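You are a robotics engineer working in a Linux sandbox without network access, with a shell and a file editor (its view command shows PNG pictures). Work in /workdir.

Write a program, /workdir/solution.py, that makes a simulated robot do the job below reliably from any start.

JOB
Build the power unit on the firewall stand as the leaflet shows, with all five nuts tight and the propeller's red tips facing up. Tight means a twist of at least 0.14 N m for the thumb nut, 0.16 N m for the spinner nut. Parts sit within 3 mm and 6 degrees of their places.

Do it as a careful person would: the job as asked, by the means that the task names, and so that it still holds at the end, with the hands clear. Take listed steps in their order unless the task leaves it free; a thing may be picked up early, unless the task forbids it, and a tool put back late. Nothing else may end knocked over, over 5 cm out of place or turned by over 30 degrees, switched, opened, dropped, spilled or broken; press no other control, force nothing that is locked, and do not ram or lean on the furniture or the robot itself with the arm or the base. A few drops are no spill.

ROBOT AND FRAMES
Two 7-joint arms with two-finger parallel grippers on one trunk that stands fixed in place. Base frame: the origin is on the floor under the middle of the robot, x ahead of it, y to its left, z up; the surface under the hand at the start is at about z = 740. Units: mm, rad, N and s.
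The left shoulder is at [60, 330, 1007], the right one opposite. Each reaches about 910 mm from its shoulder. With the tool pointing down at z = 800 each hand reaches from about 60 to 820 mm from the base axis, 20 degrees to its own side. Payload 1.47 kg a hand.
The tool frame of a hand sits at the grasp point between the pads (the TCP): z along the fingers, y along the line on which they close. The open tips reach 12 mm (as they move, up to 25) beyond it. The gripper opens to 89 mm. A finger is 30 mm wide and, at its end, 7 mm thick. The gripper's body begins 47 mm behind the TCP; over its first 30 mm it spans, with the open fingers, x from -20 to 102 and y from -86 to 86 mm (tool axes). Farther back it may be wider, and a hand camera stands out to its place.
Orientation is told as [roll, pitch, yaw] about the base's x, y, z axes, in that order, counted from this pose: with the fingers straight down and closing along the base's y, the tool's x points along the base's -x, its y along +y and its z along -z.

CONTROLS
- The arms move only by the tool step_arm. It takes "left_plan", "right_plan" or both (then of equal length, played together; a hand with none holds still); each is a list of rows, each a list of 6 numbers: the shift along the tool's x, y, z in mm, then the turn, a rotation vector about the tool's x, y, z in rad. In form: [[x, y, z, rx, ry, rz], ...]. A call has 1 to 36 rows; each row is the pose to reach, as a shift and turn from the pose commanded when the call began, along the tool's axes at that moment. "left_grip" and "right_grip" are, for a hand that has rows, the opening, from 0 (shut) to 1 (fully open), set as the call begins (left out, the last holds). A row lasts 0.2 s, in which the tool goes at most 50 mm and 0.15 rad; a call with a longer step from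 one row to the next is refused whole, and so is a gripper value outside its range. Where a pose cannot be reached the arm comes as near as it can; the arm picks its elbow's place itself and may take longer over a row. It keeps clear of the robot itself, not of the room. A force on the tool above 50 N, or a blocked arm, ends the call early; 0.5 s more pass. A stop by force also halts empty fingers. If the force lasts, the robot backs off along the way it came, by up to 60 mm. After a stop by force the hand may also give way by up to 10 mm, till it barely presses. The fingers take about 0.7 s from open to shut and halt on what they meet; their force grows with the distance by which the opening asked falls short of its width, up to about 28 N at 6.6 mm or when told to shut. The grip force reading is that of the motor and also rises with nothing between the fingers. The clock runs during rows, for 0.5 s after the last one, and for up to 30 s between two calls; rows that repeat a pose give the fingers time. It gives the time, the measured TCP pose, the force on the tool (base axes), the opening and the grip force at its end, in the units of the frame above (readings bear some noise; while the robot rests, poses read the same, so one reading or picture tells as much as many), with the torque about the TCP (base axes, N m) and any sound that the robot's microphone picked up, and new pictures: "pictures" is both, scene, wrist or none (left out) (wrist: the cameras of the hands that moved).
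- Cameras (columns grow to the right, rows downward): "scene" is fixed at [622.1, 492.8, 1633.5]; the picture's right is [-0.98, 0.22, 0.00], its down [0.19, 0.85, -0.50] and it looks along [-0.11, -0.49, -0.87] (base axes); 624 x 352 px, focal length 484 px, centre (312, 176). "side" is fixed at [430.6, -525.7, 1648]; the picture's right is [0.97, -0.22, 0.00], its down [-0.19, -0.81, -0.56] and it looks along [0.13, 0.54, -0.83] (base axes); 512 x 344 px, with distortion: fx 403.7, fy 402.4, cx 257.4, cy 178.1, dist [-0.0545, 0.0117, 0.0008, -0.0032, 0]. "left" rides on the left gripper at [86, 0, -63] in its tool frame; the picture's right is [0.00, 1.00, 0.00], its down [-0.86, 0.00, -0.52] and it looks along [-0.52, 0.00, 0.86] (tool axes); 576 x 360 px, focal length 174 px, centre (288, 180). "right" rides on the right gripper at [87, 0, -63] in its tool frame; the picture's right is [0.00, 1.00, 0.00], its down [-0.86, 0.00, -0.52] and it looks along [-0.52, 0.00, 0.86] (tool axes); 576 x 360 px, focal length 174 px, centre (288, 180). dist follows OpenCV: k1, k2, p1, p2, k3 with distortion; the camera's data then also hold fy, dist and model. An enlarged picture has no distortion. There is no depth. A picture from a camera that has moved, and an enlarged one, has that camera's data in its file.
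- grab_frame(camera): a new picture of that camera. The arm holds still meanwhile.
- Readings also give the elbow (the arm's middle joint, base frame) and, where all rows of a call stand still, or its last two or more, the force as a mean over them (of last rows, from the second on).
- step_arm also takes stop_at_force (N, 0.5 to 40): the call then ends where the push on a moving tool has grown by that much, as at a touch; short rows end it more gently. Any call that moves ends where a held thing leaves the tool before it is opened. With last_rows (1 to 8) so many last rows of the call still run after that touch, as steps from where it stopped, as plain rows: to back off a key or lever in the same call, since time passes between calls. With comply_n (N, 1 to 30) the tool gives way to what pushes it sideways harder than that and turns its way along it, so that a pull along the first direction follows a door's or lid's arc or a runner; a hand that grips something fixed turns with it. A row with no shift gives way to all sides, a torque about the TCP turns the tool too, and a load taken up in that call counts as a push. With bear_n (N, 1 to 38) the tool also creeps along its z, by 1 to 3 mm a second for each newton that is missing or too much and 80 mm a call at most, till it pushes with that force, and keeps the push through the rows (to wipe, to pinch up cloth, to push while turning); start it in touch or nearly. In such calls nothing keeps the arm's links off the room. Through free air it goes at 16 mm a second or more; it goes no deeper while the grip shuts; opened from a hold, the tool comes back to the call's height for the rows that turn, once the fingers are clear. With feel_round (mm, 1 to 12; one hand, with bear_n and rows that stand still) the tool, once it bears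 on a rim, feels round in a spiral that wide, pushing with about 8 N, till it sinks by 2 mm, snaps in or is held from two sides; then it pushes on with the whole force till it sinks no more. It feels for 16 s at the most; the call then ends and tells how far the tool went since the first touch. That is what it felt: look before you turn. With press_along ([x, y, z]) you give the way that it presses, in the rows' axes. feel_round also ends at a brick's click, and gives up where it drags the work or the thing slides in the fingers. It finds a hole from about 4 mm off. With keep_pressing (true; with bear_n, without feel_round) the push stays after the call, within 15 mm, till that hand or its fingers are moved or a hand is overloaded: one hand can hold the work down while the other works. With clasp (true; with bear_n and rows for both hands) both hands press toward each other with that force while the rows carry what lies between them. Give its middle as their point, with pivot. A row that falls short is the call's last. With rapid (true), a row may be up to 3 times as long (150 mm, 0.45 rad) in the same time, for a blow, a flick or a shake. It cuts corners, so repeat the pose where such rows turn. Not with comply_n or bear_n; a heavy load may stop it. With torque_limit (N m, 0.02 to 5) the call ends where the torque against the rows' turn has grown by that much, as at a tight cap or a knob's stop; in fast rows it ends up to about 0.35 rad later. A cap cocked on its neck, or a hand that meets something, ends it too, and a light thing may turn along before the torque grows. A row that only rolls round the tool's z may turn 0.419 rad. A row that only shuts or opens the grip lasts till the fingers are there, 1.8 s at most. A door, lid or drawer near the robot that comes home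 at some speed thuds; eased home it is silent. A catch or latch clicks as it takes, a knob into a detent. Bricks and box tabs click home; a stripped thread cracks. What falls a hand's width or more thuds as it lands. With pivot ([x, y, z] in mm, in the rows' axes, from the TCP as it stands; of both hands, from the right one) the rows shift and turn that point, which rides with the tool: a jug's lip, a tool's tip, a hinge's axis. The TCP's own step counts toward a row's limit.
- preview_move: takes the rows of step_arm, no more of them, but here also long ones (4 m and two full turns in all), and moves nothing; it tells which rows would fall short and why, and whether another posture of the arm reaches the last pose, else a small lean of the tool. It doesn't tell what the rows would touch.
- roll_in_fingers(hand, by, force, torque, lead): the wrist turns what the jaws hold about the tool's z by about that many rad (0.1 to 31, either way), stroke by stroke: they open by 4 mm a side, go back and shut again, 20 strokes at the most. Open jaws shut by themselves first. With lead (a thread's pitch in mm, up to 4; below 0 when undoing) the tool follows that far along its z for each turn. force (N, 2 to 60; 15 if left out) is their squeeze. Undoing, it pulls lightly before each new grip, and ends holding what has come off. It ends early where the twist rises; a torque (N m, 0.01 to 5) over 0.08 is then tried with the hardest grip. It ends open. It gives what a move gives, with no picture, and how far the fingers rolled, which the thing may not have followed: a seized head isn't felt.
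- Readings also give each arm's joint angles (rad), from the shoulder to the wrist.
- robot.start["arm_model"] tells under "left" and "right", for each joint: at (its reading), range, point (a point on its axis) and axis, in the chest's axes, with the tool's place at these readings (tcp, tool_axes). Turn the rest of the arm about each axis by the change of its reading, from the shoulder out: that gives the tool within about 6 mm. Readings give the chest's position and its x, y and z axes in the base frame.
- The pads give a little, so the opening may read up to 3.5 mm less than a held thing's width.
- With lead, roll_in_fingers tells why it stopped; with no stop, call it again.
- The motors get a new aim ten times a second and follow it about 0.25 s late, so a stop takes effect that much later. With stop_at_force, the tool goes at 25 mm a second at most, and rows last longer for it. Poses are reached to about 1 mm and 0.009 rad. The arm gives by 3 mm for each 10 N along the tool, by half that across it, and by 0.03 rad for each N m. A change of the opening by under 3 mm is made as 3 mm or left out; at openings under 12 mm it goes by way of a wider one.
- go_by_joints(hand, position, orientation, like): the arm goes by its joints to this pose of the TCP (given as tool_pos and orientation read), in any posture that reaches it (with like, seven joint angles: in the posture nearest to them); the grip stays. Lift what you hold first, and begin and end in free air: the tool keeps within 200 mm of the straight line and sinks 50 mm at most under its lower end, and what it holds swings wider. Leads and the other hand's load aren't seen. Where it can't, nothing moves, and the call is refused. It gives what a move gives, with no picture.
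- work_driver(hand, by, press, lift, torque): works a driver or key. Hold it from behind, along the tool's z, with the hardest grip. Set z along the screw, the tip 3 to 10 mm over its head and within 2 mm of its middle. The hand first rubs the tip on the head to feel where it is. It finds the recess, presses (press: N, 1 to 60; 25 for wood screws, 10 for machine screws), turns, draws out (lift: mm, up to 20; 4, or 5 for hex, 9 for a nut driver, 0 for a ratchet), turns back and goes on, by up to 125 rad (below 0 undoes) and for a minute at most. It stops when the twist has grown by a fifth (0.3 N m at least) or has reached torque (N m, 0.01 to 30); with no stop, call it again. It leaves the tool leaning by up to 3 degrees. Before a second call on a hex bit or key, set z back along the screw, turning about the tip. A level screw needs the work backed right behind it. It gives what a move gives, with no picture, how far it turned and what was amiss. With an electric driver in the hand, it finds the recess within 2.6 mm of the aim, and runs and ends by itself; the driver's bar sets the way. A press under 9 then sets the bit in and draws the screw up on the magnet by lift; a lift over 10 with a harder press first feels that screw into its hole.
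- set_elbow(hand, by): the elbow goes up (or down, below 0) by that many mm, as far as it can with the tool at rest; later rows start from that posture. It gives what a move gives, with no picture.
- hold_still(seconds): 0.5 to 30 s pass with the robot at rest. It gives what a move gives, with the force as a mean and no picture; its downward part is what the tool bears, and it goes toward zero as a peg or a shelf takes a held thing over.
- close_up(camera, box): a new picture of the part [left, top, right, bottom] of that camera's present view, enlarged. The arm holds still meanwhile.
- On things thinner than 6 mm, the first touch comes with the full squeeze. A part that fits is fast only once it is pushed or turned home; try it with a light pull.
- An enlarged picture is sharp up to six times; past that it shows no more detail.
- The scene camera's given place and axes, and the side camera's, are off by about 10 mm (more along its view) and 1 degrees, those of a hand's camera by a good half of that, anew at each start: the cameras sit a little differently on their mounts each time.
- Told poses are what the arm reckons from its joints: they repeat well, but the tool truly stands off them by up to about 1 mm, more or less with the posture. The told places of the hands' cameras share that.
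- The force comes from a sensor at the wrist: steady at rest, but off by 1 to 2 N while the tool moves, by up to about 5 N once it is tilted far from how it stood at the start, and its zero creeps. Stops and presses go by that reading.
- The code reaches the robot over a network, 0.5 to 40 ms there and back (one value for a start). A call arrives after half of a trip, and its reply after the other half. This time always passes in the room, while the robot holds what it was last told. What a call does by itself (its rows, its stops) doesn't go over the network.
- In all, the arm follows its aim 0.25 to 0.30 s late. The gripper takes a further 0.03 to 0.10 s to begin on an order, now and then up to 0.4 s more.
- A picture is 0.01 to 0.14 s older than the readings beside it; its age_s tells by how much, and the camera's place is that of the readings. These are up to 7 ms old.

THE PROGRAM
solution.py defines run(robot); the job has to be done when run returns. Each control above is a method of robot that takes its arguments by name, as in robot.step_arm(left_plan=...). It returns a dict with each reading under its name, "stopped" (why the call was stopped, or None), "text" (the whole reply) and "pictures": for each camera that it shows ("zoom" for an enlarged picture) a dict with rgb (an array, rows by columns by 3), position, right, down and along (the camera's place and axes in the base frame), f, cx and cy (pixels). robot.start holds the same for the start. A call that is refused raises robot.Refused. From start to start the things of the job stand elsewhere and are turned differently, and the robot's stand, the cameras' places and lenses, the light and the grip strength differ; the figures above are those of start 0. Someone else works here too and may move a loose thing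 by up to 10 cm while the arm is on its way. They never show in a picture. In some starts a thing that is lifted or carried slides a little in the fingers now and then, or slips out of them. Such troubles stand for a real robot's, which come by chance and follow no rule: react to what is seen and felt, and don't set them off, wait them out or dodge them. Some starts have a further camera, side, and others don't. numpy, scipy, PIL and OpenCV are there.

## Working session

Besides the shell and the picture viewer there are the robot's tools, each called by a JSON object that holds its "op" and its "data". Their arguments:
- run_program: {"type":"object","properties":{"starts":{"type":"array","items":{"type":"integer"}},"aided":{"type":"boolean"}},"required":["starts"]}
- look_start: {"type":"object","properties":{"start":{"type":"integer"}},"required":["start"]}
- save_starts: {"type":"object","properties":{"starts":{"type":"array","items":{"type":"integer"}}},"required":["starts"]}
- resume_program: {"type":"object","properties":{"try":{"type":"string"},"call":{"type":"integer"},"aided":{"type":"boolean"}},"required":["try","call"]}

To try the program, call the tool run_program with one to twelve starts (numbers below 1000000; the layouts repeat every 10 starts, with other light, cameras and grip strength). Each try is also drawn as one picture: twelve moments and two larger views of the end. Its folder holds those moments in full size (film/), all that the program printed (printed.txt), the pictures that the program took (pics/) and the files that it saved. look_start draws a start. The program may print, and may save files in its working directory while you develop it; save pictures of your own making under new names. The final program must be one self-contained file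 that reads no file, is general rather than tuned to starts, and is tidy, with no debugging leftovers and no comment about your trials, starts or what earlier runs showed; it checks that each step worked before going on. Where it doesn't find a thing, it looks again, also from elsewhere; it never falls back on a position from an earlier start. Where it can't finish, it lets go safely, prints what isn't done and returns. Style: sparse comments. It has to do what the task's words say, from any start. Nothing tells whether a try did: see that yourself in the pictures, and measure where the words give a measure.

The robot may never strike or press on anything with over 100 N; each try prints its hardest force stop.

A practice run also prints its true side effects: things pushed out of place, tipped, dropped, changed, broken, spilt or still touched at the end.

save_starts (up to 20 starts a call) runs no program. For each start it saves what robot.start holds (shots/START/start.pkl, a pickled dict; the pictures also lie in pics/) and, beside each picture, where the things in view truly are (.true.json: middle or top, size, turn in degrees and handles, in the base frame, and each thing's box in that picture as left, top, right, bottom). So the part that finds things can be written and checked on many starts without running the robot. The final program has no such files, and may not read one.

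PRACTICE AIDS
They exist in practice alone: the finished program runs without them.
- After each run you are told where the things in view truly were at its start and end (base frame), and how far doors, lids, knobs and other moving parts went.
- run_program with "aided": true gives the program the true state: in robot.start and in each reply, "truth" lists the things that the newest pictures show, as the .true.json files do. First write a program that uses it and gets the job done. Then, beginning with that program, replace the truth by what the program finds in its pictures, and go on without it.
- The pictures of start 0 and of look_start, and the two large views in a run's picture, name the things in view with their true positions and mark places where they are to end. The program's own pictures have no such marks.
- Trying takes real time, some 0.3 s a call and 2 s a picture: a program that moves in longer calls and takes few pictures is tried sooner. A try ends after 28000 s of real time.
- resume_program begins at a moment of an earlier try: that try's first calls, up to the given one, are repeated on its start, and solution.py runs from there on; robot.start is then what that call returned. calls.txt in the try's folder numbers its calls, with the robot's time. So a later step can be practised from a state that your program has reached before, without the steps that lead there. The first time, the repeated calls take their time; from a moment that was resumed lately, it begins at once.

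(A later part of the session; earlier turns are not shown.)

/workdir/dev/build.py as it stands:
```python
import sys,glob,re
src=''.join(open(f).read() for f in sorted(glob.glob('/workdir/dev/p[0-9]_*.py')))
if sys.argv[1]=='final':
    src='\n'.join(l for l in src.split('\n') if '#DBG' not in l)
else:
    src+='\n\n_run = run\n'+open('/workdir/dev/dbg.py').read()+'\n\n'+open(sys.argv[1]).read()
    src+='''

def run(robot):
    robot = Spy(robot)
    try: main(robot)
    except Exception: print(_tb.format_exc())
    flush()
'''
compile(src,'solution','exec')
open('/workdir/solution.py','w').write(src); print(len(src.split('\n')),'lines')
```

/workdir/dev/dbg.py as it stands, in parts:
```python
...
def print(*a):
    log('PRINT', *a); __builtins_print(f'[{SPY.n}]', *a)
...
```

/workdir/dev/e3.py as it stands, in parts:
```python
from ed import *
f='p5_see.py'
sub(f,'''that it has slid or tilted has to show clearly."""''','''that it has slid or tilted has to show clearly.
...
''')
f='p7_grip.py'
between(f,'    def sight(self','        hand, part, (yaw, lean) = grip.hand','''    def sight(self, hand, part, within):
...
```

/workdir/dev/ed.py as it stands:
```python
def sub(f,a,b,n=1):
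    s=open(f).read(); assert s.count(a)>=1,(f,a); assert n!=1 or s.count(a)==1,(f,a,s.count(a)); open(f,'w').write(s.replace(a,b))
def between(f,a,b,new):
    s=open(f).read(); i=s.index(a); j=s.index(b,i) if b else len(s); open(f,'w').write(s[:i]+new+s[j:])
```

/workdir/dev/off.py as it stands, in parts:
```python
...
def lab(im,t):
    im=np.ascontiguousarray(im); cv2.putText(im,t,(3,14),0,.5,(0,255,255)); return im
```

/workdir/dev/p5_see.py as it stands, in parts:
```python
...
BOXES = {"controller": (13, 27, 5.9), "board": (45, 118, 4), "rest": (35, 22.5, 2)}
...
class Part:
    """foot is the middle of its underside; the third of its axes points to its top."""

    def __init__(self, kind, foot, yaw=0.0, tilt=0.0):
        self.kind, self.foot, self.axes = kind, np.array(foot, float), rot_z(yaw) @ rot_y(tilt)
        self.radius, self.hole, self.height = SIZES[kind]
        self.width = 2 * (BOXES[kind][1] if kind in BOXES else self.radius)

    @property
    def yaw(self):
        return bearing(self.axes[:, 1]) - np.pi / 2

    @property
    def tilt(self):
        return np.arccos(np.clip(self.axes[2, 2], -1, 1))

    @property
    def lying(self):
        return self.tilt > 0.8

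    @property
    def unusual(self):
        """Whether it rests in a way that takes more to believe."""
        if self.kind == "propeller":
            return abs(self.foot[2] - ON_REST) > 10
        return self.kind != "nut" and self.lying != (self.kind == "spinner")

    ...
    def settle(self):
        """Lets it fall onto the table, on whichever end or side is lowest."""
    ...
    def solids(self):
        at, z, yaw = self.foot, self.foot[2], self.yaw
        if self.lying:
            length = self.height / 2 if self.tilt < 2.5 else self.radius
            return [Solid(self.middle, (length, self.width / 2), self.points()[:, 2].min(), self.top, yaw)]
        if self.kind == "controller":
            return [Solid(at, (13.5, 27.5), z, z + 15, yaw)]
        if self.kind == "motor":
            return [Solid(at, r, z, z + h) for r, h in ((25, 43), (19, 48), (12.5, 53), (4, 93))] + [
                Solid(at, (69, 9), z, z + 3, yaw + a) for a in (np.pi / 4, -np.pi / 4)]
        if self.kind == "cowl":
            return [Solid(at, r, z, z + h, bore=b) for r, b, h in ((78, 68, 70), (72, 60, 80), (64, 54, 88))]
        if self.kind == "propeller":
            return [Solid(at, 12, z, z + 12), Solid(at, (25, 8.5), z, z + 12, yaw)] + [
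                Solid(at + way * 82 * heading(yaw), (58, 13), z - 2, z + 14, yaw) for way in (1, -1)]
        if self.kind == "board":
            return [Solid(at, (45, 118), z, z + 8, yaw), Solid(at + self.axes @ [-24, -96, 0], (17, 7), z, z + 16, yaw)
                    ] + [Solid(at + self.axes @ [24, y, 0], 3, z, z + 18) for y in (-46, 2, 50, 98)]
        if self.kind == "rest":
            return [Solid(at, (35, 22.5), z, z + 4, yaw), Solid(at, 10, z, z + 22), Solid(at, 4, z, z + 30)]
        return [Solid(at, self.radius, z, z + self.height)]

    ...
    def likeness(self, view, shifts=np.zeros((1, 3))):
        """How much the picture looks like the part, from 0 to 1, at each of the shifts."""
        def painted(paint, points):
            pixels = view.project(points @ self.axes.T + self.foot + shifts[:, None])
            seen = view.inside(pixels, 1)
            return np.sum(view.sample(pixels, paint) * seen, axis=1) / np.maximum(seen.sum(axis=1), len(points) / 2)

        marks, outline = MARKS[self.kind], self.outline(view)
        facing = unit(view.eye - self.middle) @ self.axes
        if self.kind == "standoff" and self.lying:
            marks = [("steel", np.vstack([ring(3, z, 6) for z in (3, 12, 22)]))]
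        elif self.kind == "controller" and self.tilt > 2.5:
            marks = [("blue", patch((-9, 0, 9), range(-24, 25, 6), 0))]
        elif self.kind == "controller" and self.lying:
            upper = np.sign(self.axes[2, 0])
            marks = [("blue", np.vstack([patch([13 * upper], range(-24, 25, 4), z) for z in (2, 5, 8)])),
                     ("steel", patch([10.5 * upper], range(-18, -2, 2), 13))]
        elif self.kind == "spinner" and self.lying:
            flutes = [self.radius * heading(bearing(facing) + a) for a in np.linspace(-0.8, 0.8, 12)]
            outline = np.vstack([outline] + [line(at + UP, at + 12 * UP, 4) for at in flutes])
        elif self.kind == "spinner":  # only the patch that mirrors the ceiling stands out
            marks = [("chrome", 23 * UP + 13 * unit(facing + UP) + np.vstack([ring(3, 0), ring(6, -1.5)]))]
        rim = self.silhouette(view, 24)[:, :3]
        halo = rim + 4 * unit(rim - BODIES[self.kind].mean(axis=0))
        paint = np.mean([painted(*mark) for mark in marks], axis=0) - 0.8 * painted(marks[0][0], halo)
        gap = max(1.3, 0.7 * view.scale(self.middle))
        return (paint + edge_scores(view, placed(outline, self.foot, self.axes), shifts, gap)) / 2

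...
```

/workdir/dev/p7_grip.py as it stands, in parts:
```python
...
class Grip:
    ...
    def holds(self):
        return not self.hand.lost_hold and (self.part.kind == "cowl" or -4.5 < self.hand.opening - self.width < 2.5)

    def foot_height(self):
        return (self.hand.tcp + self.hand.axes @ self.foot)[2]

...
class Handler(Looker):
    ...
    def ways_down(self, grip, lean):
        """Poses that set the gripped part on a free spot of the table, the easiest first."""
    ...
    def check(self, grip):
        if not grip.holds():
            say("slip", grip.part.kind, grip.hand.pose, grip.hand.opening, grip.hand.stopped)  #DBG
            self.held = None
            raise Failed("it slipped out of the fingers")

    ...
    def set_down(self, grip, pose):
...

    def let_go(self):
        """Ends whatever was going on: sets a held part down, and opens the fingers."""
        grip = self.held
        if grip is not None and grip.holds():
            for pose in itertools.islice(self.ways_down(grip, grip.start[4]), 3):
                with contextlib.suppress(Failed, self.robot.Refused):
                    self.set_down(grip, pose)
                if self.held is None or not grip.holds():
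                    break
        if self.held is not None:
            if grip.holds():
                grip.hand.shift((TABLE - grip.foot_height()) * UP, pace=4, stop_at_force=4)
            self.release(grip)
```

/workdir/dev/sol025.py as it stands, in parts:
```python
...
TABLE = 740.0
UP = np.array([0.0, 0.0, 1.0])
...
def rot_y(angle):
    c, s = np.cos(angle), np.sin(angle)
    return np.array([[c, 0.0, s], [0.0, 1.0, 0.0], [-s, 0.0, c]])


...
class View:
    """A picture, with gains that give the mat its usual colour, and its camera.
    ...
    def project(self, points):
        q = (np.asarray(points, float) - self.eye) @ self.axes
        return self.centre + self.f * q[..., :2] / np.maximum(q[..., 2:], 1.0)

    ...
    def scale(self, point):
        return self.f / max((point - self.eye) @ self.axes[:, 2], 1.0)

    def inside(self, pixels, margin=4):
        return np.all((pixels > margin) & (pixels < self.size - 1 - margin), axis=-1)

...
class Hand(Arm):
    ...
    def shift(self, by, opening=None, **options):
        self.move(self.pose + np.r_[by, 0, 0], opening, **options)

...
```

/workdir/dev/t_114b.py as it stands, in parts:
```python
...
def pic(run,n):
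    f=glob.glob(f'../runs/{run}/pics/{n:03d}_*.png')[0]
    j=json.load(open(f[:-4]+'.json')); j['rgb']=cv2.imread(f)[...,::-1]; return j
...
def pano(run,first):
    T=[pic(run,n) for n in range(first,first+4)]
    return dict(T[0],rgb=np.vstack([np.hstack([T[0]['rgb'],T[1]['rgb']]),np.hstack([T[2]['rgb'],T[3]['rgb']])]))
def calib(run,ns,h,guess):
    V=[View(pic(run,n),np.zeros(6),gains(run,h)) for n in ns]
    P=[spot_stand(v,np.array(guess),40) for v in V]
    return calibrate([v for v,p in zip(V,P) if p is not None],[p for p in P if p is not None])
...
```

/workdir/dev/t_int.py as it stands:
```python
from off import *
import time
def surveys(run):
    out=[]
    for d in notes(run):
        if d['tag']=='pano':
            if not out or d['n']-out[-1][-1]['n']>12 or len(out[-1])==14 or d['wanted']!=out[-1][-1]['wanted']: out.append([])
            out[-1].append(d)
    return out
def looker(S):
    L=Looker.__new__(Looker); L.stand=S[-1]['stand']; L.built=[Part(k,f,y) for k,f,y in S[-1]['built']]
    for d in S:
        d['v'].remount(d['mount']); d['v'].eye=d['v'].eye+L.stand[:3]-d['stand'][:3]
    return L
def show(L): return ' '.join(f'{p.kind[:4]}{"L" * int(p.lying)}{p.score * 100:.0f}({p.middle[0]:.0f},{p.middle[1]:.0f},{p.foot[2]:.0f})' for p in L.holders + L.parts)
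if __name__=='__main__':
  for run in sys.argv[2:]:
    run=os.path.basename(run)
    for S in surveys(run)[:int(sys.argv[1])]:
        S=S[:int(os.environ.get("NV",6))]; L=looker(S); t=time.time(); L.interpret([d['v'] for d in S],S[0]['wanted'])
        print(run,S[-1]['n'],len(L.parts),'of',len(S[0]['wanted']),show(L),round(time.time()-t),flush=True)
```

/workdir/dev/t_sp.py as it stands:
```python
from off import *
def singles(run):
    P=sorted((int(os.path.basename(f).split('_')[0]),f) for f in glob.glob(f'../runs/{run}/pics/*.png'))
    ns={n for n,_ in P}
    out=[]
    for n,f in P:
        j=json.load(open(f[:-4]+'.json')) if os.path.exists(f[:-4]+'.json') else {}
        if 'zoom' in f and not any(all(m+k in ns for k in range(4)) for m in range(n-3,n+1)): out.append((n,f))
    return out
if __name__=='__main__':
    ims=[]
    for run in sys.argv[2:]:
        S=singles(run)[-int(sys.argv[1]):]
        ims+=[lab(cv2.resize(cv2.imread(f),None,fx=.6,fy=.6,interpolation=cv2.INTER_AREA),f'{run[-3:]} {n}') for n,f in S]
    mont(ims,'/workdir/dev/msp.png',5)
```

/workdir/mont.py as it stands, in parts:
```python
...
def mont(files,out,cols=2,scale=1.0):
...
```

View /workdir/dev/mn.png

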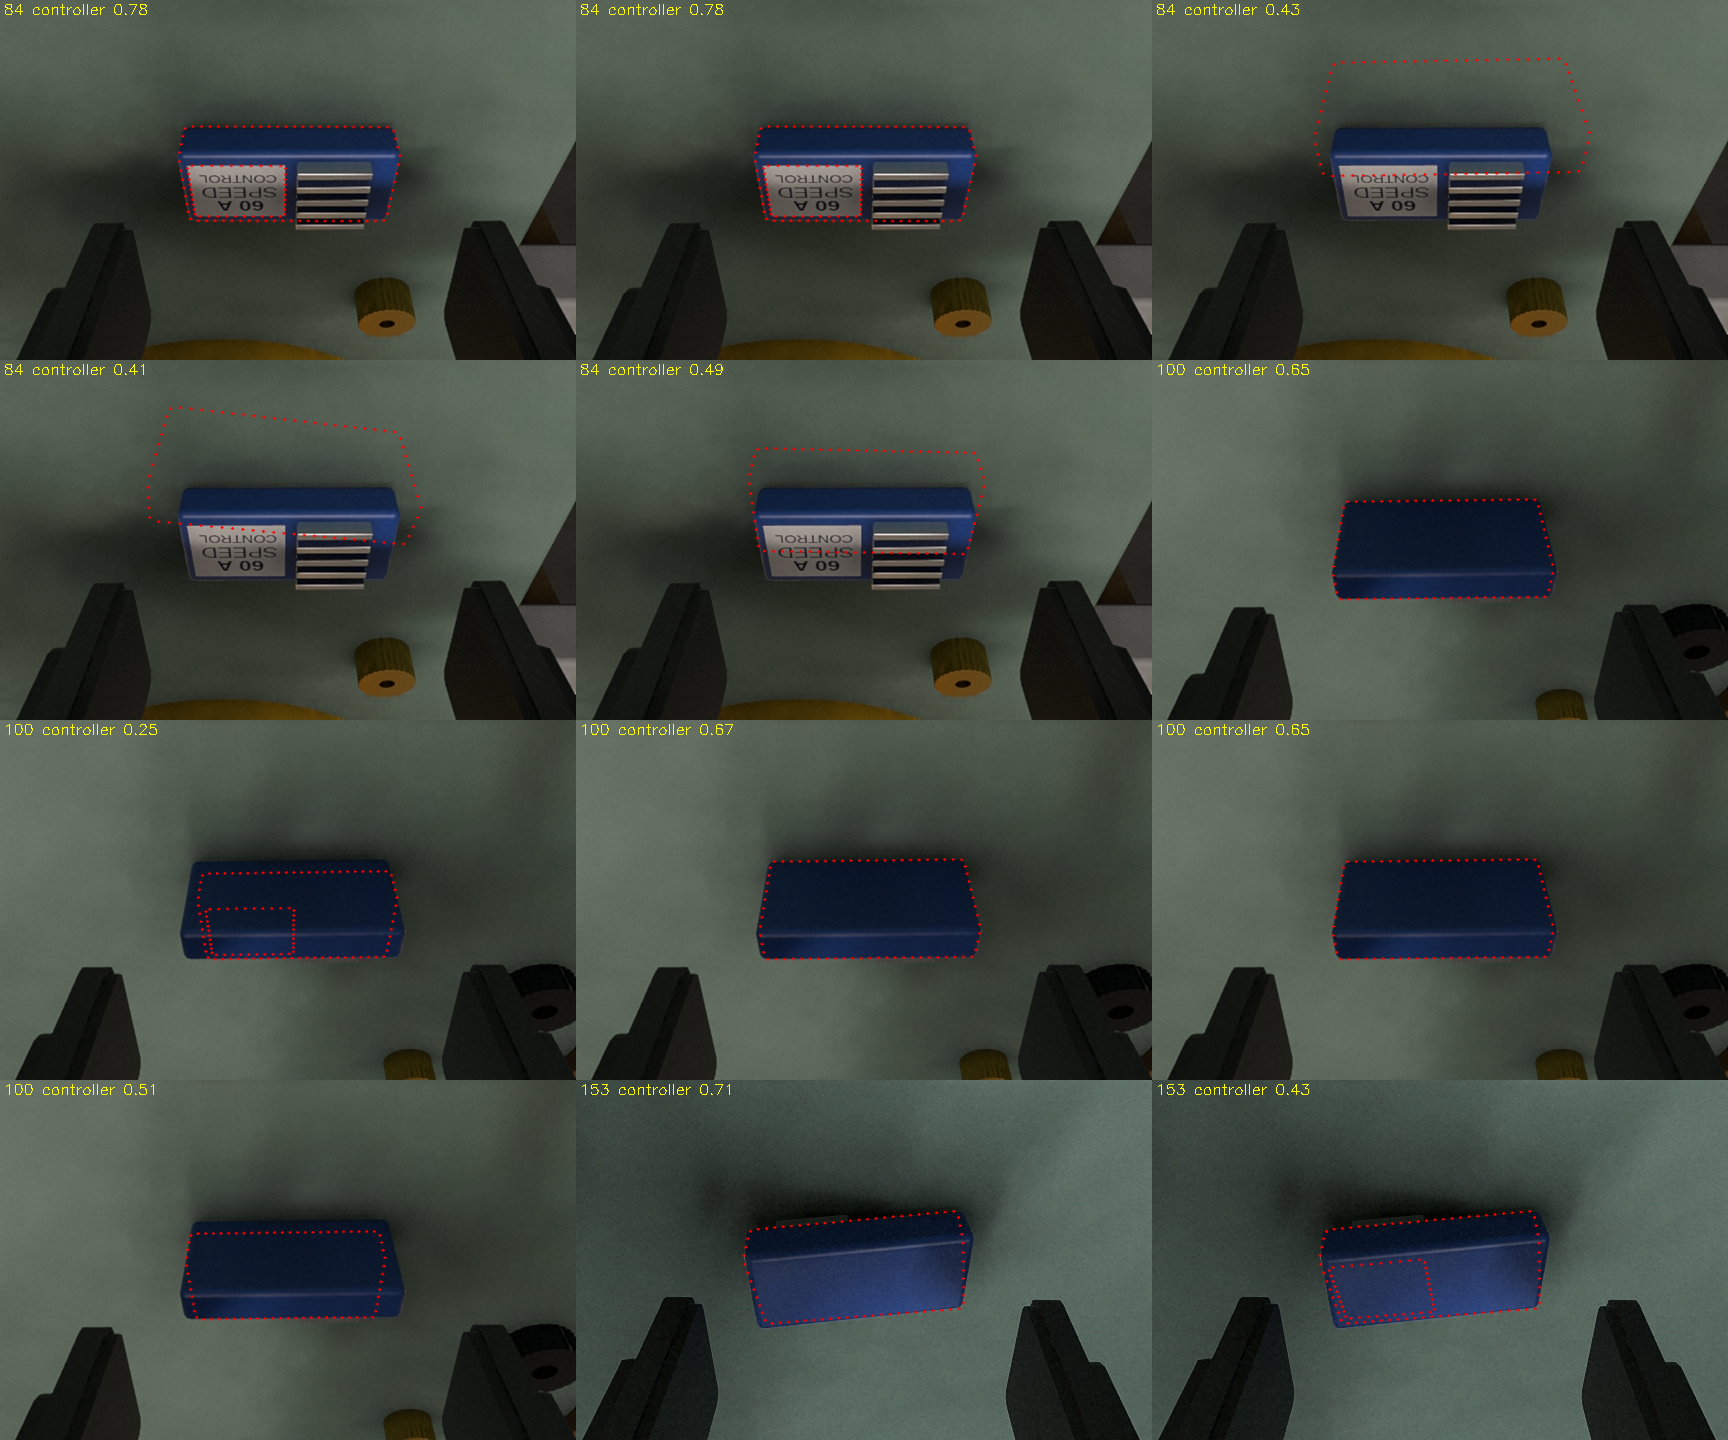

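```bash
cd /workdir/dev; cat > e4.py <<'E'
from ed import *
f='p5_see.py'
sub(f,'''        self.width = 2 * (BOXES[kind][1] if kind in BOXES else self.radius)
''','')
sub(f,'''    @property
    def unusual(self):''','''    @property
    def upside_down(self):
        return self.tilt > 2.5

    @property
    def width(self):
        """Between the fingers. An upside-down controller leans on its fins, and is gripped a little askew."""
        return 54.0 + 4 * self.upside_down if self.kind == "controller" else 2 * self.radius

    @property
    def unusual(self):''')
sub(f,'''self.height / 2 if self.tilt < 2.5 else self.radius''','''self.radius if self.upside_down else self.height / 2''')
sub(f,'''self.kind == "controller" and self.tilt > 2.5:''','''self.upside_down:''')
f='p7_grip.py'
sub(f,'''grip.hand.stopped)  #DBG
            self.held = None
''','''grip.hand.stopped)  #DBG
''')
between(f,'    def let_go(self):',None,'''    def let_go(self):
        """Ends whatever was going on: sets down what is between the fingers, and opens them."""
        grip = self.held
        if grip is None:
            return
        grip.width = max(grip.hand.opening, 8.0)
        for pose in itertools.islice(self.ways_down(grip, grip.start[4]), 3 * grip.holds()):
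            with contextlib.suppress(Failed, self.robot.Refused):
                self.set_down(grip, pose)
                return
            if not grip.holds():
                break
        if grip.holds():
            grip.hand.shift((TABLE - grip.foot_height()) * UP, pace=4, stop_at_force=4)
        grip.hand.grip(max(grip.loose, grip.width + 8) if grip.part.kind != "cowl" else grip.loose)
        self.held = None
''')
E
python3 e4.py; cat t_fake.py; uptime; ps aux --sort=-%cpu | head -5
```

```text
exec(open("off.py").read()); exec(open("fake.py").read())
import time
exec(open('dbg.py').read()); QUIET=0
Part.fit=lambda *a,**k:1.0; Part.locate=lambda *a,**k:1.0; Part.seek=lambda *a,**k:1.0; Part.likeness=lambda *a,**k:np.ones(1)
def note(*a,**k): pass
def true_error(p): return ''
def true_pose(p): return ''
def true_near(p): return p
def say(*a):
    if a[0] in('seen',): __builtins_print(' ',a[1],a[2],a[3][:3].round(),np.degrees(a[3][3:]).round(),end=';')
    elif a[0] in ('set down','make room','stroke') or a[0].startswith('travel'): __builtins_print(' <',*a,'>',end='')
log=say
def lc(self,hand): hand.stand=self.stand=np.r_[ST,0,0.]
Looker.learn_camera=lc; Looker.find_stand=lambda s:None
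_st=Job.stroke; _sc=Job.screw; UNDO=False
def st(self,hand,poses,limit,slow=False):
    a,m,p=_st(self,hand,poses,limit,slow); return a,True,p
def sc(self,seat):
    self.robot.r.width=2*self.built[-1].radius; _sc(self,seat); self.robot.r.width=0
Job.screw=sc; Job.stroke=st; Part.locate_held=lambda s,*a:setattr(s,'share',1); Part.follow_blades=lambda *a:None
_s=Looker.survey; Hand.panorama=lambda s:s.lens
def interp(self,views,wanted):
    if self.parts: return
    from data import true_parts as tp
    P=true_parts(pickle.load(open(f'/workdir/runs/010_start{20+N%10}/truth.pkl','rb'))+truth(N))
    self.parts=[p for p in P if p.kind!='board']; pr=[p for p in P if p.kind=='propeller'][0]
    self.holders=[p for p in P if p.kind=='board']+[Part('rest',at_height(pr.foot,TABLE),pr.yaw)]
    for p in self.parts:
        if p.lying:
            yaw={'spinner':SPIN[N%10],'nut':p.yaw+np.pi/2}[p.kind]; m=p.middle; p.axes=rot_z(yaw)@rot_y(p.tilt); p.foot=m-p.axes[:,2]*p.height/2; p.foot[2]+=TABLE-p.points()[:,2].min()
    for p in self.parts+self.holders: p.foot=p.foot+np.r_[np.subtract(ST,STANDS.get(N%10,(690,-50))),0]
Looker.interpret=interp
def report_survey(*a): pass
SPIN=np.radians([-15,-12,12,125,45,-65,-5,-160,-50,-55])
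STANDS={0:(690,0),2:(740,0),6:(740,0),9:(690,-150)}
Grip.holds=lambda s:True; Job.insert=(lambda f: lambda s,g,seat,y:(f(s,g,seat,y), g.hand.shift(4.6*UP) if seat.tight else 0)[0])(Job.insert)
ATTEMPTS=1
for A in sys.argv[1:]:
    N,*ST=map(int,A.split(',')); ST=ST or STANDS.get(N%10,(690,-50)); __builtins_print('\nLAYOUT',N,ST)
    r=Spy(Fake(N)); t0=time.time()
    run(r)
    __builtins_print('time',round(time.time()-t0))
 04:38:21 up 19:49,  0 users,  load average: 0.02, 0.04, 0.08
USER       PID %CPU %MEM    VSZ   RSS TTY      STAT START   TIME COMMAND
root         1  0.4  0.3  67268 14756 ?        S<Ll Dec26   5:55 /process_api --firecracker-init --addr 0.0.0.0:2024 --max-ws-buffer-size 32768 --block-local-connections --log-vsock-port 5002 --control-vsock-port 5001 --listen-vsock-port 2024 --tcp-readiness-only --auth-required
root      2507  0.3  0.0      0     0 ?        I    00:12   0:52 [kdamond.0]
root      4045  0.0  0.0      0     0 ?        I    03:57   0:00 [kworker/1:2-virtio_vsock]
```

```bash
cd /workdir/dev; python3 - <<'E'
from ed import *
sub('p7_grip.py','''        grip.hand.grip(max(grip.loose, grip.width + 8) if grip.part.kind != "cowl" else grip.loose)
''','''        grip.hand.grip(grip.loose)
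''')
sub('t_fake.py',"lambda s,*a:setattr(s,'share',1)","lambda s,*a:setattr(s,'share',1) or 1")
sub('t_fake.py',"""    for p in self.parts+self.holders: p.foot""","""    if os.environ.get('TIP'):
        c=[p for p in self.parts if p.kind=='controller'][0]; c.axes=c.axes@rot_y(float(os.environ['TIP'])); c.settle()
    for p in self.parts+self.holders: p.foot""")
E
(TIP=3.14 OMP_NUM_THREADS=1 python3 t_fake.py 4 2 > f1.txt 2>&1 & TIP=-1.57 OMP_NUM_THREADS=1 python3 t_fake.py 0 9 > f2.txt 2>&1; wait); cat f1.txt f2.txt | cut -c1-700
```

```text
LAYOUT 4 (690, -50)
  controller right [466. 192. 764.] [ 1. -9.]; < set down controller [352.69  49.77 765.49   4.89   1.1 ] None >  controller right [349.  73. 765.] [-80.  -9.]; < set down controller [351.54  56.25 764.6    4.89   1.1 ] None >  controller right [350.  66. 768.] [-260.    0.];  standoff left [756.  53. 779.] [120.  20.];  standoff right [ 799. -138.  779.] [220.  40.];  standoff right [582.  57. 775.] [230.   0.];  standoff right [501. -12. 783.] [220.   0.];  motor right [ 664. -218.  791.] [200.  11.];  nut right [ 765. -225.  769.] [230.  11.]; < stroke right [732.91  -5.9  853.77  -1.85   0.28] (0.28, -9, 17, np.float64(4.41301402075788)) >  nut right [ 509. -117.  777.] [190.  11.]; < st
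time 47

LAYOUT 2 (740, 0)
  controller left [545. 253. 764.] [-254.   -9.]; < set down controller [415.47  19.71 765.49   3.49   1.1 ] None >  controller right [437.  28. 765.] [-160.   -9.]; < set down controller [421.66 -31.96 764.6    2.79   1.1 ] None >  controller left [426. -34. 771.] [-200.   11.];  standoff left [601. 225. 779.] [130.  29.];  standoff right [ 557. -181.  779.] [240.  29.];  standoff left [494. 129. 777.] [130.  11.];  standoff right [447. 123. 777.] [230.  11.];  motor right [ 791. -181.  792.] [210.  20.];  nut left [717. 119. 771.] [230.  20.]; < stroke left [776.99  46.06 854.38   2.55   0.7 ] (0.7, -12.5, 13, np.float64(4.314857268741911)) >  nut right [ 617. -155.  771.] [160.  29.]; < s
time 45

LAYOUT 0 (690, 0)
  controller left [528. 223. 765.] [-64.  -9.]; < set down controller [396.54 243.75 764.6    1.4    1.1 ] None >  controller left [396. 239. 771.] [80. 11.];  standoff left [475. 167. 777.] [120.  11.];  standoff right [ 590. -212.  777.] [190.  11.];  standoff left [431. -51. 775.] [130.   0.];  standoff right [ 447. -150.  775.] [200.   0.];  motor right [ 743. -181.  791.] [190.  11.];  nut left [ 444. -111.  769.] [130.  11.]; < stroke left [727.36  46.56 854.38   2.46   0.7 ] (0.7, -12.5, 15, np.float64(4.410970015490643)) >  nut right [362. -31. 769.] [180.  11.]; < stroke right [733.49 -48.88 854.38  -1.41   0.7 ] (0.7, -12.5, 17, np.float64(4.204983643303238)) >  nut left [392. 131.
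time 48

LAYOUT 9 (690, -150)
  controller right [518.  29. 765.] [-81.  -9.]; < set down controller [396.54 -13.75 764.6    4.89   1.1 ] None >  controller right [395.  -5. 768.] [-80.   0.];  standoff right [ 640. -271.  777.] [190.  11.];  standoff right [ 612. -356.  777.] [180.  11.];  standoff right [ 441. -165.  775.] [200.   0.];  standoff right [ 388. -254.  775.] [190.   0.];  motor right [ 729. -325.  789.] [190.   0.];  nut right [592.  92. 769.] [220.  11.]; < stroke right [ 732.07 -103.12  851.97   -1.49    0.1 ] (0.1, -7, 27, np.float64(4.411371978474553)) >  nut right [ 513. -331.  767.] [180.   0.]; < stroke right [ 732.43 -192.43  850.59   -2.94    0.  ] (0.0, 0, 29, np.float64(4.425650346753288)) >  nu
time 41
```

```bash
cd /workdir/dev; grep -o "The power unit.*\|Stopped.*\|Traceback.*" f1.txt f2.txt; cat ../runs/025_start115/printed.txt; cat > t_115.py <<'E'
from t_114b import *
from t_sp import singles
run='025_start115'
ns=sorted(int(os.path.basename(f).split('_')[0]) for f in glob.glob(f'../runs/{run}/pics/*_zoom.png'))
S=[n for n,f in singles(run)]; print(S)
F=[]; rest=[n for n in ns if n not in S]
while rest: F.append(rest[0]); rest=rest[4:]
print(F)
C={'left':calib(run,S[:6],'left',[690,-50,796]),'right':calib(run,S[6:12],'right',[690,-50,796])}
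pickle.dump((C,S,F),open('c115.pkl','wb')); print(C)
ims=[]; seen=set()
for f in F[6:]+S[12:]:
    p=pano(run,f) if f in F else pic(run,f); v=View(p,np.zeros(6),np.ones(3)); q=v.project(np.array([873,-124,752.]))
    key=tuple(np.round(v.eye/10))
    if v.inside(q,5) and (f in S or key not in seen) and f>150:
        seen.add(key); k=3/max(v.scale(np.array([873,-124,752.])),0.8)
        M=np.array([[k,0,200-k*q[0]],[0,k,150-k*q[1]]])
        ims.append(lab(cv2.warpAffine(np.ascontiguousarray(p['rgb'][...,::-1]),M,(400,300),flags=cv2.INTER_CUBIC),f'{f} {np.round(v.eye)}'))
mont(ims[:16],'/workdir/dev/m115.png',4)
E
OMP_NUM_THREADS=1 python3 t_115.py
```

```text
f1.txt:The power unit is built and all five nuts are tight.
f1.txt:The power unit is built and all five nuts are tight.
f2.txt:The power unit is built and all five nuts are tight.
f2.txt:The power unit is built and all five nuts are tight.
making room: it is no longer where it was seen
standoff on stud 3: it has been moved
standoff on stud 3: it was not found
standoff on stud 3: it was not found
standoff on stud 3: it was not found
standoff on stud 3: it was not found
standoff on stud 3: it has been moved
Stopped, as standoff on stud 3 did not work out. Not done: standoff on stud 3, motor, thumb nut on stud 1, thumb nut on stud 4, thumb nut on stud 2, thumb nut on stud 3, cowl, driver, propeller, washer, spinner nut.
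[7, 10, 14, 17, 21, 24, 31, 34, 38, 41, 45, 48, 97, 101, 200, 209, 214, 218, 227, 234, 238, 247, 253, 260, 268, 274, 281, 453, 454, 456, 457, 737, 740]
[52, 58, 65, 74, 81, 87, 106, 112, 118, 127, 133, 140, 147, 153, 159, 166, 174, 181, 187, 193, 284, 290, 296, 304, 311, 317, 324, 330, 336, 342, 350, 357, 363, 369, 376, 382, 388, 396, 402, 408, 415, 421, 427, 433, 441, 447, 460, 467, 473, 479, 487, 493, 499, 506, 512, 518, 524, 532, 538, 544, 550, 557, 563, 569, 577, 583, 589, 596, 602, 608, 614, 622, 628, 634, 640, 647, 653, 659, 667, 673, 679, 686, 692, 698, 704, 712, 718, 724, 730]
{'left': (array([ 4.34,  9.36, -0.03, -0.01,  0.  ,  0.01]), array([689.91, -48.65,  -0.  ,   0.  ]), np.float64(0.8556263269639066)), 'right': (array([-0.45, -4.91,  3.38, -0.01,  0.01,  0.  ]), array([691.15, -48.87,   0.  ,   0.  ]), np.float64(0.8466898954703833))}
```

View /workdir/dev/m115.png

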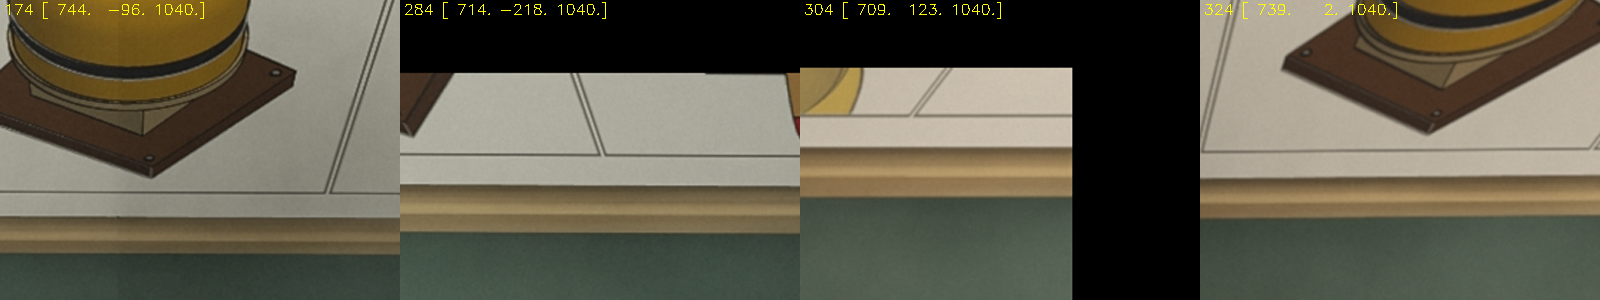

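```bash
cd /workdir/dev; python3 build.py final; awk 'length>120' ../solution.py | head; python3 -m pyflakes ../solution.py 2>/dev/null | head; grep -n "say(\|note(\|log(\|DBG" ../solution.py | grep -v "np.log" | head; cp ../solution.py sol027.py; mkdir -p bak027; cp p[0-9]_*.py bak027/
```

```text
1863 lines
```

{"op": "run_program", "data": {"starts": [120,121,122,123,124,125]}}

```text
start 120: the program ran to its end; ended at 744 s after 555 calls; force stops 0; side effects: none; picture: runs/027_start120/film.png
truly, at the start (base frame, mm): speed controller middle [534.0, 211.0, 747.0], turned 26.0 degrees; standoff middle [447.0, -150.0, 752.0], turned 146.0 degrees; standoff middle [589.0, -212.0, 752.0], turned 147.0 degrees; standoff middle [475.0, 168.0, 752.0], turned 7.0 degrees; standoff middle [431.0, -51.0, 752.0], turned -56.0 degrees; outrunner motor middle [747.0, -180.0, 786.0], turned -107.0 degrees; round cowl middle [697.0, 182.0, 784.0], turned 29.0 degrees; propeller driver middle [740.0, -323.0, 745.0], turned 77.0 degrees; wooden propeller middle [630.0, -275.0, 768.0], turned -90.0 degrees; propeller washer middle [501.0, -96.0, 758.0], turned -90.0 degrees; thumb nut middle [443.0, -110.0, 746.0], turned 97.0 degrees; thumb nut middle [549.0, 129.0, 749.0], turned 2.0 degrees; thumb nut middle [361.0, -31.0, 746.0], turned -170.0 degrees; thumb nut middle [392.0, 131.0, 746.0], turned 23.0 degrees; spinner nut middle [623.0, -164.0, 752.0], turned 12.0 degrees; peg board middle [525.0, 0.0, 749.0], turned -90.0 degrees
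truly, at the end (base frame, mm): speed controller middle [576.0, -63.0, 752.0], turned 93.0 degrees; standoff middle [447.0, -150.0, 752.0], turned 146.0 degrees; standoff middle [589.0, -212.0, 752.0], turned 147.0 degrees; standoff middle [475.0, 168.0, 752.0], turned 7.0 degrees; standoff middle [431.0, -51.0, 752.0], turned -56.0 degrees; outrunner motor middle [747.0, -180.0, 786.0], turned -107.0 degrees; round cowl middle [697.0, 182.0, 784.0], turned 29.0 degrees; propeller driver middle [740.0, -323.0, 745.0], turned 77.0 degrees; wooden propeller middle [630.0, -275.0, 768.0], turned -90.0 degrees; propeller washer middle [351.0, -138.0, 742.0], turned -62.0 degrees; thumb nut middle [443.0, -110.0, 746.0], turned 97.0 degrees; thumb nut middle [549.0, 129.0, 749.0], turned 2.0 degrees; thumb nut middle [361.0, -31.0, 746.0], turned -170.0 degrees; thumb nut middle [392.0, 131.0, 746.0], turned 23.0 degrees; spinner nut middle [393.0, -230.0, 752.0], turned 48.0 degrees; main wheel middle [515.0, -361.0, 771.0], turned -90.0 degrees
controller: it slipped out of the fingers
controller: it slipped out of the fingers
controller: it has been moved
controller: it has been moved
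controller: it has been moved
controller: no hand can get to it
Stopped, as controller did not work out. Not done: controller, standoff on stud 1, standoff on stud 4, standoff on stud 2, standoff on stud 3, motor, thumb nut on stud 1, thumb nut on stud 4, thumb nut on stud 2, thumb nut on stud 3, cowl, driver, propeller, washer, spinner nut.

start 121: the program ran to its end; ended at 1747 s after 908 calls; force stops 0; side effects: none; picture: runs/027_start121/film.png
truly, at the start (base frame, mm): speed controller middle [403.0, 79.0, 747.0], turned -70.0 degrees; standoff middle [410.0, -64.0, 752.0], turned 45.0 degrees; standoff middle [792.0, -113.0, 752.0], turned 156.0 degrees; standoff middle [592.0, 100.0, 752.0], turned -55.0 degrees; standoff middle [536.0, 238.0, 752.0], turned 0.0 degrees; outrunner motor middle [746.0, -227.0, 786.0], turned -180.0 degrees; round cowl middle [708.0, 149.0, 784.0], turned -86.0 degrees; propeller driver middle [587.0, 55.0, 745.0], turned -61.0 degrees; wooden propeller middle [556.0, -340.0, 768.0], turned -85.0 degrees; propeller washer middle [497.0, -183.0, 758.0], turned -88.0 degrees; thumb nut middle [533.0, -67.0, 754.0], turned 13.0 degrees; thumb nut middle [482.0, 95.0, 746.0], turned 106.0 degrees; thumb nut middle [592.0, 139.0, 746.0], turned -118.0 degrees; thumb nut middle [363.0, -61.0, 746.0], turned -25.0 degrees; spinner nut middle [426.0, -169.0, 752.0], turned -18.0 degrees; peg board middle [518.0, -86.0, 749.0], turned -88.0 degrees
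truly, at the end (base frame, mm): speed controller middle [689.0, -50.0, 803.0], turned -90.0 degrees; standoff middle [733.0, -92.0, 808.0], turned -2.0 degrees; standoff middle [648.0, -92.0, 808.0], turned 147.0 degrees; standoff middle [733.0, -7.0, 808.0], turned -65.0 degrees; standoff middle [647.0, -8.0, 808.0], turned -18.0 degrees; outrunner motor middle [691.0, -50.0, 867.0], turned 180.0 degrees; round cowl middle [689.0, -49.0, 832.0], turned -96.0 degrees; propeller driver middle [690.0, -50.0, 879.0], turned -20.0 degrees; wooden propeller middle [690.0, -50.0, 890.0], turned -90.0 degrees; propeller washer middle [690.0, -50.0, 898.0], turned -67.0 degrees; thumb nut middle [732.0, -92.0, 830.0], turned -121.0 degrees; thumb nut middle [648.0, -7.0, 830.0], turned 74.0 degrees; thumb nut middle [732.0, -7.0, 830.0], turned -140.0 degrees; thumb nut middle [648.0, -92.0, 830.0], turned -48.0 degrees; spinner nut middle [691.0, -50.0, 919.0], turned 179.0 degrees; main wheel middle [515.0, -411.0, 771.0], turned -90.0 degrees
standoff on stud 4: it is no longer where it was seen
The power unit is built and all five nuts are tight.

start 122: the program ran to its end; ended at 1971 s after 1036 calls; force stops 0; side effects: none; picture: runs/027_start122/film.png
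truly, at the start (base frame, mm): speed controller middle [542.0, 259.0, 747.0], turned -164.0 degrees; standoff middle [492.0, 131.0, 752.0], turned 34.0 degrees; standoff middle [603.0, 222.0, 752.0], turned 161.0 degrees; standoff middle [446.0, 123.0, 752.0], turned 132.0 degrees; standoff middle [559.0, -177.0, 752.0], turned 143.0 degrees; outrunner motor middle [798.0, -177.0, 786.0], turned 95.0 degrees; round cowl middle [737.0, 247.0, 784.0], turned -14.0 degrees; propeller driver middle [672.0, -149.0, 745.0], turned 57.0 degrees; wooden propeller middle [598.0, -274.0, 768.0], turned -95.0 degrees; propeller washer middle [551.0, -96.0, 758.0], turned -90.0 degrees; thumb nut middle [716.0, 119.0, 746.0], turned -3.0 degrees; thumb nut middle [635.0, 65.0, 749.0], turned 101.0 degrees; thumb nut middle [455.0, -156.0, 746.0], turned -136.0 degrees; thumb nut middle [618.0, -155.0, 746.0], turned -51.0 degrees; spinner nut middle [617.0, -213.0, 752.0], turned 43.0 degrees; peg board middle [575.0, 0.0, 749.0], turned -90.0 degrees
truly, at the end (base frame, mm): speed controller middle [740.0, 0.0, 803.0], turned -90.0 degrees; standoff middle [698.0, 43.0, 808.0], turned 63.0 degrees; standoff middle [782.0, 43.0, 808.0], turned 180.0 degrees; standoff middle [698.0, -42.0, 808.0], turned 91.0 degrees; standoff middle [782.0, -43.0, 808.0], turned 102.0 degrees; outrunner motor middle [740.0, 1.0, 867.0], turned 90.0 degrees; round cowl middle [739.0, 0.0, 832.0], turned -14.0 degrees; propeller driver middle [740.0, 0.0, 879.0], turned 68.0 degrees; wooden propeller middle [740.0, 0.0, 890.0], turned -90.0 degrees; propeller washer middle [740.0, 1.0, 898.0], turned -87.0 degrees; thumb nut middle [782.0, 43.0, 830.0], turned -126.0 degrees; thumb nut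 middle [698.0, -42.0, 830.0], turned -5.0 degrees; thumb nut middle [698.0, 43.0, 830.0], turned -149.0 degrees; thumb nut middle [782.0, -42.0, 830.0], turned 7.0 degrees; spinner nut middle [740.0, 1.0, 919.0], turned -161.0 degrees; main wheel middle [565.0, -361.0, 771.0], turned -90.0 degrees
thumb nut on stud 3: it slipped out of the fingers
The power unit is built and all five nuts are tight.

start 123: the program ran to its end; ended at 1891 s after 926 calls; force stops 0; side effects: none; picture: runs/027_start123/film.png
truly, at the start (base frame, mm): speed controller middle [440.0, 121.0, 747.0], turned 79.0 degrees; standoff middle [633.0, -185.0, 752.0], turned 7.0 degrees; standoff middle [795.0, 99.0, 752.0], turned 48.0 degrees; standoff middle [576.0, -182.0, 752.0], turned 22.0 degrees; standoff middle [413.0, -77.0, 752.0], turned -146.0 degrees; outrunner motor middle [720.0, -225.0, 786.0], turned -90.0 degrees; round cowl middle [683.0, 168.0, 784.0], turned -7.0 degrees; propeller driver middle [807.0, -122.0, 745.0], turned 101.0 degrees; wooden propeller middle [631.0, -338.0, 768.0], turned -88.0 degrees; propeller washer middle [501.0, -146.0, 758.0], turned -90.0 degrees; thumb nut middle [541.0, -233.0, 746.0], turned -146.0 degrees; thumb nut middle [585.0, 13.0, 746.0], turned -150.0 degrees; thumb nut middle [587.0, -77.0, 746.0], turned 16.0 degrees; thumb nut middle [462.0, 232.0, 746.0], turned -129.0 degrees; spinner nut middle [449.0, -226.0, 752.0], turned 150.0 degrees; peg board middle [525.0, -50.0, 749.0], turned -90.0 degrees
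truly, at the end (base frame, mm): speed controller middle [689.0, -49.0, 803.0], turned -90.0 degrees; standoff middle [732.0, -8.0, 808.0], turned 17.0 degrees; standoff middle [647.0, -93.0, 808.0], turned -47.0 degrees; standoff middle [733.0, -92.0, 808.0], turned -17.0 degrees; standoff middle [647.0, -7.0, 808.0], turned -126.0 degrees; outrunner motor middle [690.0, -50.0, 867.0], turned -89.0 degrees; round cowl middle [689.0, -49.0, 832.0], turned -27.0 degrees; propeller driver middle [691.0, -50.0, 879.0], turned -27.0 degrees; wooden propeller middle [690.0, -49.0, 890.0], turned -90.0 degrees; propeller washer middle [690.0, -50.0, 898.0], turned -89.0 degrees; thumb nut middle [648.0, -7.0, 830.0], turned -162.0 degrees; thumb nut middle [732.0, -7.0, 830.0], turned 131.0 degrees; thumb nut middle [732.0, -92.0, 830.0], turned 87.0 degrees; thumb nut middle [648.0, -92.0, 830.0], turned -144.0 degrees; spinner nut middle [690.0, -50.0, 919.0], turned 175.0 degrees; main wheel middle [515.0, -411.0, 771.0], turned -90.0 degrees
The power unit is built and all five nuts are tight.

start 124: the program ran to its end; ended at 1771 s after 903 calls; force stops 0; side effects: none; picture: runs/027_start124/film.png
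truly, at the start (base frame, mm): speed controller middle [472.0, 192.0, 747.0], turned -89.0 degrees; standoff middle [501.0, -12.0, 760.0], turned 141.0 degrees; standoff middle [582.0, 57.0, 752.0], turned 75.0 degrees; standoff middle [756.0, 53.0, 752.0], turned 86.0 degrees; standoff middle [806.0, -132.0, 752.0], turned 67.0 degrees; outrunner motor middle [668.0, -216.0, 786.0], turned 178.0 degrees; round cowl middle [656.0, 168.0, 784.0], turned -96.0 degrees; propeller driver middle [447.0, 35.0, 745.0], turned 65.0 degrees; wooden propeller middle [555.0, -338.0, 768.0], turned -96.0 degrees; propeller washer middle [507.0, -174.0, 758.0], turned -89.0 degrees; thumb nut middle [508.0, -117.0, 754.0], turned 37.0 degrees; thumb nut middle [541.0, 227.0, 746.0], turned -176.0 degrees; thumb nut middle [419.0, -23.0, 746.0], turned 178.0 degrees; thumb nut middle [764.0, -226.0, 746.0], turned 79.0 degrees; spinner nut middle [422.0, -147.0, 752.0], turned 74.0 degrees; peg board middle [529.0, -78.0, 749.0], turned -89.0 degrees
truly, at the end (base frame, mm): speed controller middle [691.0, -50.0, 803.0], turned -90.0 degrees; standoff middle [647.0, -7.0, 808.0], turned 151.0 degrees; standoff middle [648.0, -91.0, 808.0], turned 65.0 degrees; standoff middle [733.0, -7.0, 808.0], turned 116.0 degrees; standoff middle [732.0, -92.0, 808.0], turned 15.0 degrees; outrunner motor middle [691.0, -50.0, 867.0], turned 180.0 degrees; round cowl middle [689.0, -49.0, 832.0], turned -106.0 degrees; propeller driver middle [690.0, -49.0, 879.0], turned 52.0 degrees; wooden propeller middle [690.0, -49.0, 890.0], turned -90.0 degrees; propeller washer middle [690.0, -50.0, 898.0], turned -89.0 degrees; thumb nut middle [732.0, -92.0, 830.0], turned -31.0 degrees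; thumb nut middle [648.0, -92.0, 830.0], turned 170.0 degrees; thumb nut middle [648.0, -7.0, 830.0], turned 152.0 degrees; thumb nut middle [732.0, -7.0, 830.0], turned 38.0 degrees; spinner nut middle [691.0, -50.0, 919.0], turned -139.0 degrees; main wheel middle [515.0, -411.0, 771.0], turned -90.0 degrees
standoff on stud 2: it is no longer where it was seen
The power unit is built and all five nuts are tight.

start 125: the program ran to its end; ended at 1472 s after 774 calls; force stops 0; side effects: none; picture: runs/027_start125/film.png
truly, at the start (base frame, mm): speed controller middle [435.0, -73.0, 747.0], turned -42.0 degrees; standoff middle [420.0, -165.0, 752.0], turned -57.0 degrees; standoff middle [622.0, 201.0, 752.0], turned 7.0 degrees; standoff middle [549.0, 129.0, 752.0], turned 76.0 degrees; standoff middle [816.0, -87.0, 752.0], turned 136.0 degrees; outrunner motor middle [669.0, -219.0, 786.0], turned -100.0 degrees; round cowl middle [726.0, 134.0, 784.0], turned 89.0 degrees; propeller driver middle [441.0, 15.0, 745.0], turned -101.0 degrees; wooden propeller middle [546.0, -320.0, 768.0], turned -90.0 degrees; propeller washer middle [512.0, -155.0, 758.0], turned -89.0 degrees; thumb nut middle [372.0, 58.0, 746.0], turned -78.0 degrees; thumb nut middle [617.0, 103.0, 746.0], turned -30.0 degrees; thumb nut middle [509.0, 187.0, 746.0], turned -86.0 degrees; thumb nut middle [558.0, 195.0, 746.0], turned 23.0 degrees; spinner nut middle [556.0, -240.0, 752.0], turned -96.0 degrees; peg board middle [534.0, -58.0, 749.0], turned -89.0 degrees
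truly, at the end (base frame, mm): speed controller middle [691.0, -49.0, 803.0], turned -90.0 degrees; standoff middle [648.0, -92.0, 808.0], turned -55.0 degrees; standoff middle [732.0, -92.0, 808.0], turned 7.0 degrees; standoff middle [732.0, -7.0, 808.0], turned 66.0 degrees; standoff middle [648.0, -7.0, 808.0], turned -55.0 degrees; outrunner motor middle [690.0, -50.0, 867.0], turned -90.0 degrees; round cowl middle [689.0, -50.0, 832.0], turned 80.0 degrees; propeller driver middle [690.0, -50.0, 879.0], turned -137.0 degrees; wooden propeller middle [690.0, -50.0, 890.0], turned -90.0 degrees; propeller washer middle [691.0, -50.0, 898.0], turned -89.0 degrees; thumb nut middle [648.0, -92.0, 830.0], turned -112.0 degrees; thumb nut middle [732.0, -7.0, 830.0], turned -53.0 degrees; thumb nut middle [648.0, -7.0, 830.0], turned -131.0 degrees; thumb nut middle [732.0, -92.0, 830.0], turned -76.0 degrees; spinner nut middle [402.0, -100.0, 752.0], turned 80.0 degrees; main wheel middle [515.0, -411.0, 771.0], turned -90.0 degrees
spinner nut: it slipped out of the fingers
spinner nut: row 1 steps farther than a row can; nothing moved
spinner nut: row 1 steps farther than a row can; nothing moved
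spinner nut: row 1 steps farther than a row can; nothing moved
spinner nut: row 1 steps farther than a row can; nothing moved
spinner nut: row 1 steps farther than a row can; nothing moved
Stopped, as spinner nut did not work out. Not done: spinner nut.
```

```bash
cd /workdir/dev; cat > t_120.py <<'E'
from t_114b import *
from t_sp import singles
run='027_start120'
ns=sorted(int(os.path.basename(f).split('_')[0]) for f in glob.glob(f'../runs/{run}/pics/*_zoom.png'))
S=[n for n,f in singles(run)]; print(S)
F=[]; rest=[n for n in ns if n not in S]
while rest: F.append(rest[0]); rest=rest[4:]
print(F)
C={'left':calib(run,S[:6],'left',[690,0,796]),'right':calib(run,S[6:12],'right',[690,0,796])}
pickle.dump((C,S,F),open('c120.pkl','wb')); print(C)
ims=[]; seen=set(); P=np.array([576,-63,752.])
for f in S[12:]: ims.append(lab(cv2.resize(pic(run,f)['rgb'][...,::-1],(400,250)),str(f)))
for f in F[-14:]:
    p=pano(run,f); v=View(p,np.zeros(6),np.ones(3)); q=v.project(P)
    if v.inside(q,5):
        k=3/max(v.scale(P),0.8)
        M=np.array([[k,0,200-k*q[0]],[0,k,125-k*q[1]]])
        ims.append(lab(cv2.warpAffine(np.ascontiguousarray(p['rgb'][...,::-1]),M,(400,250),flags=cv2.INTER_CUBIC),f'{f} {np.round(v.eye)}'))
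mont(ims[:24],'/workdir/dev/m120.png',4)
E
OMP_NUM_THREADS=1 python3 t_120.py; tail -12 ../runs/027_start125/calls.txt | tr '\n' ';'
```

```text
[7, 10, 14, 17, 21, 24, 31, 34, 38, 41, 45, 48, 97, 107, 164, 268, 366, 463, 558, 562, 576]
[52, 59, 65, 74, 81, 87, 124, 130, 136, 145, 151, 157, 174, 180, 186, 195, 201, 207, 214, 220, 226, 232, 241, 247, 253, 259, 272, 278, 284, 293, 299, 305, 312, 318, 324, 330, 338, 344, 351, 357, 370, 376, 382, 390, 396, 403, 410, 416, 422, 428, 436, 442, 448, 454, 467, 473, 479, 487, 493, 500, 507, 513, 519, 525, 533, 539, 545, 551]
{'left': (array([-4.8 ,  6.92,  0.58,  0.  ,  0.01, -0.  ]), array([689.75,  -0.31,  -0.  ,  -0.  ]), np.float64(0.8631633714880333)), 'right': (array([-2.93,  7.55, -7.45,  0.  ,  0.01, -0.01]), array([689.18,   0.2 ,  -0.  ,   0.  ]), np.float64(0.8878923766816144))}
756 1452.7 s go_by_joints;757 1453.8 s step_arm;758 1453.8 s close_up;759 1455.0 s step_arm;760 1458.3 s step_arm;761 1459.6 s step_arm;762 1461.5 s step_arm;763 1463.2 s step_arm;764 1466.0 s go_by_joints;765 1467.9 s go_by_joints;766 1471.5 s go_by_joints;767 1472.5 s step_arm;
```

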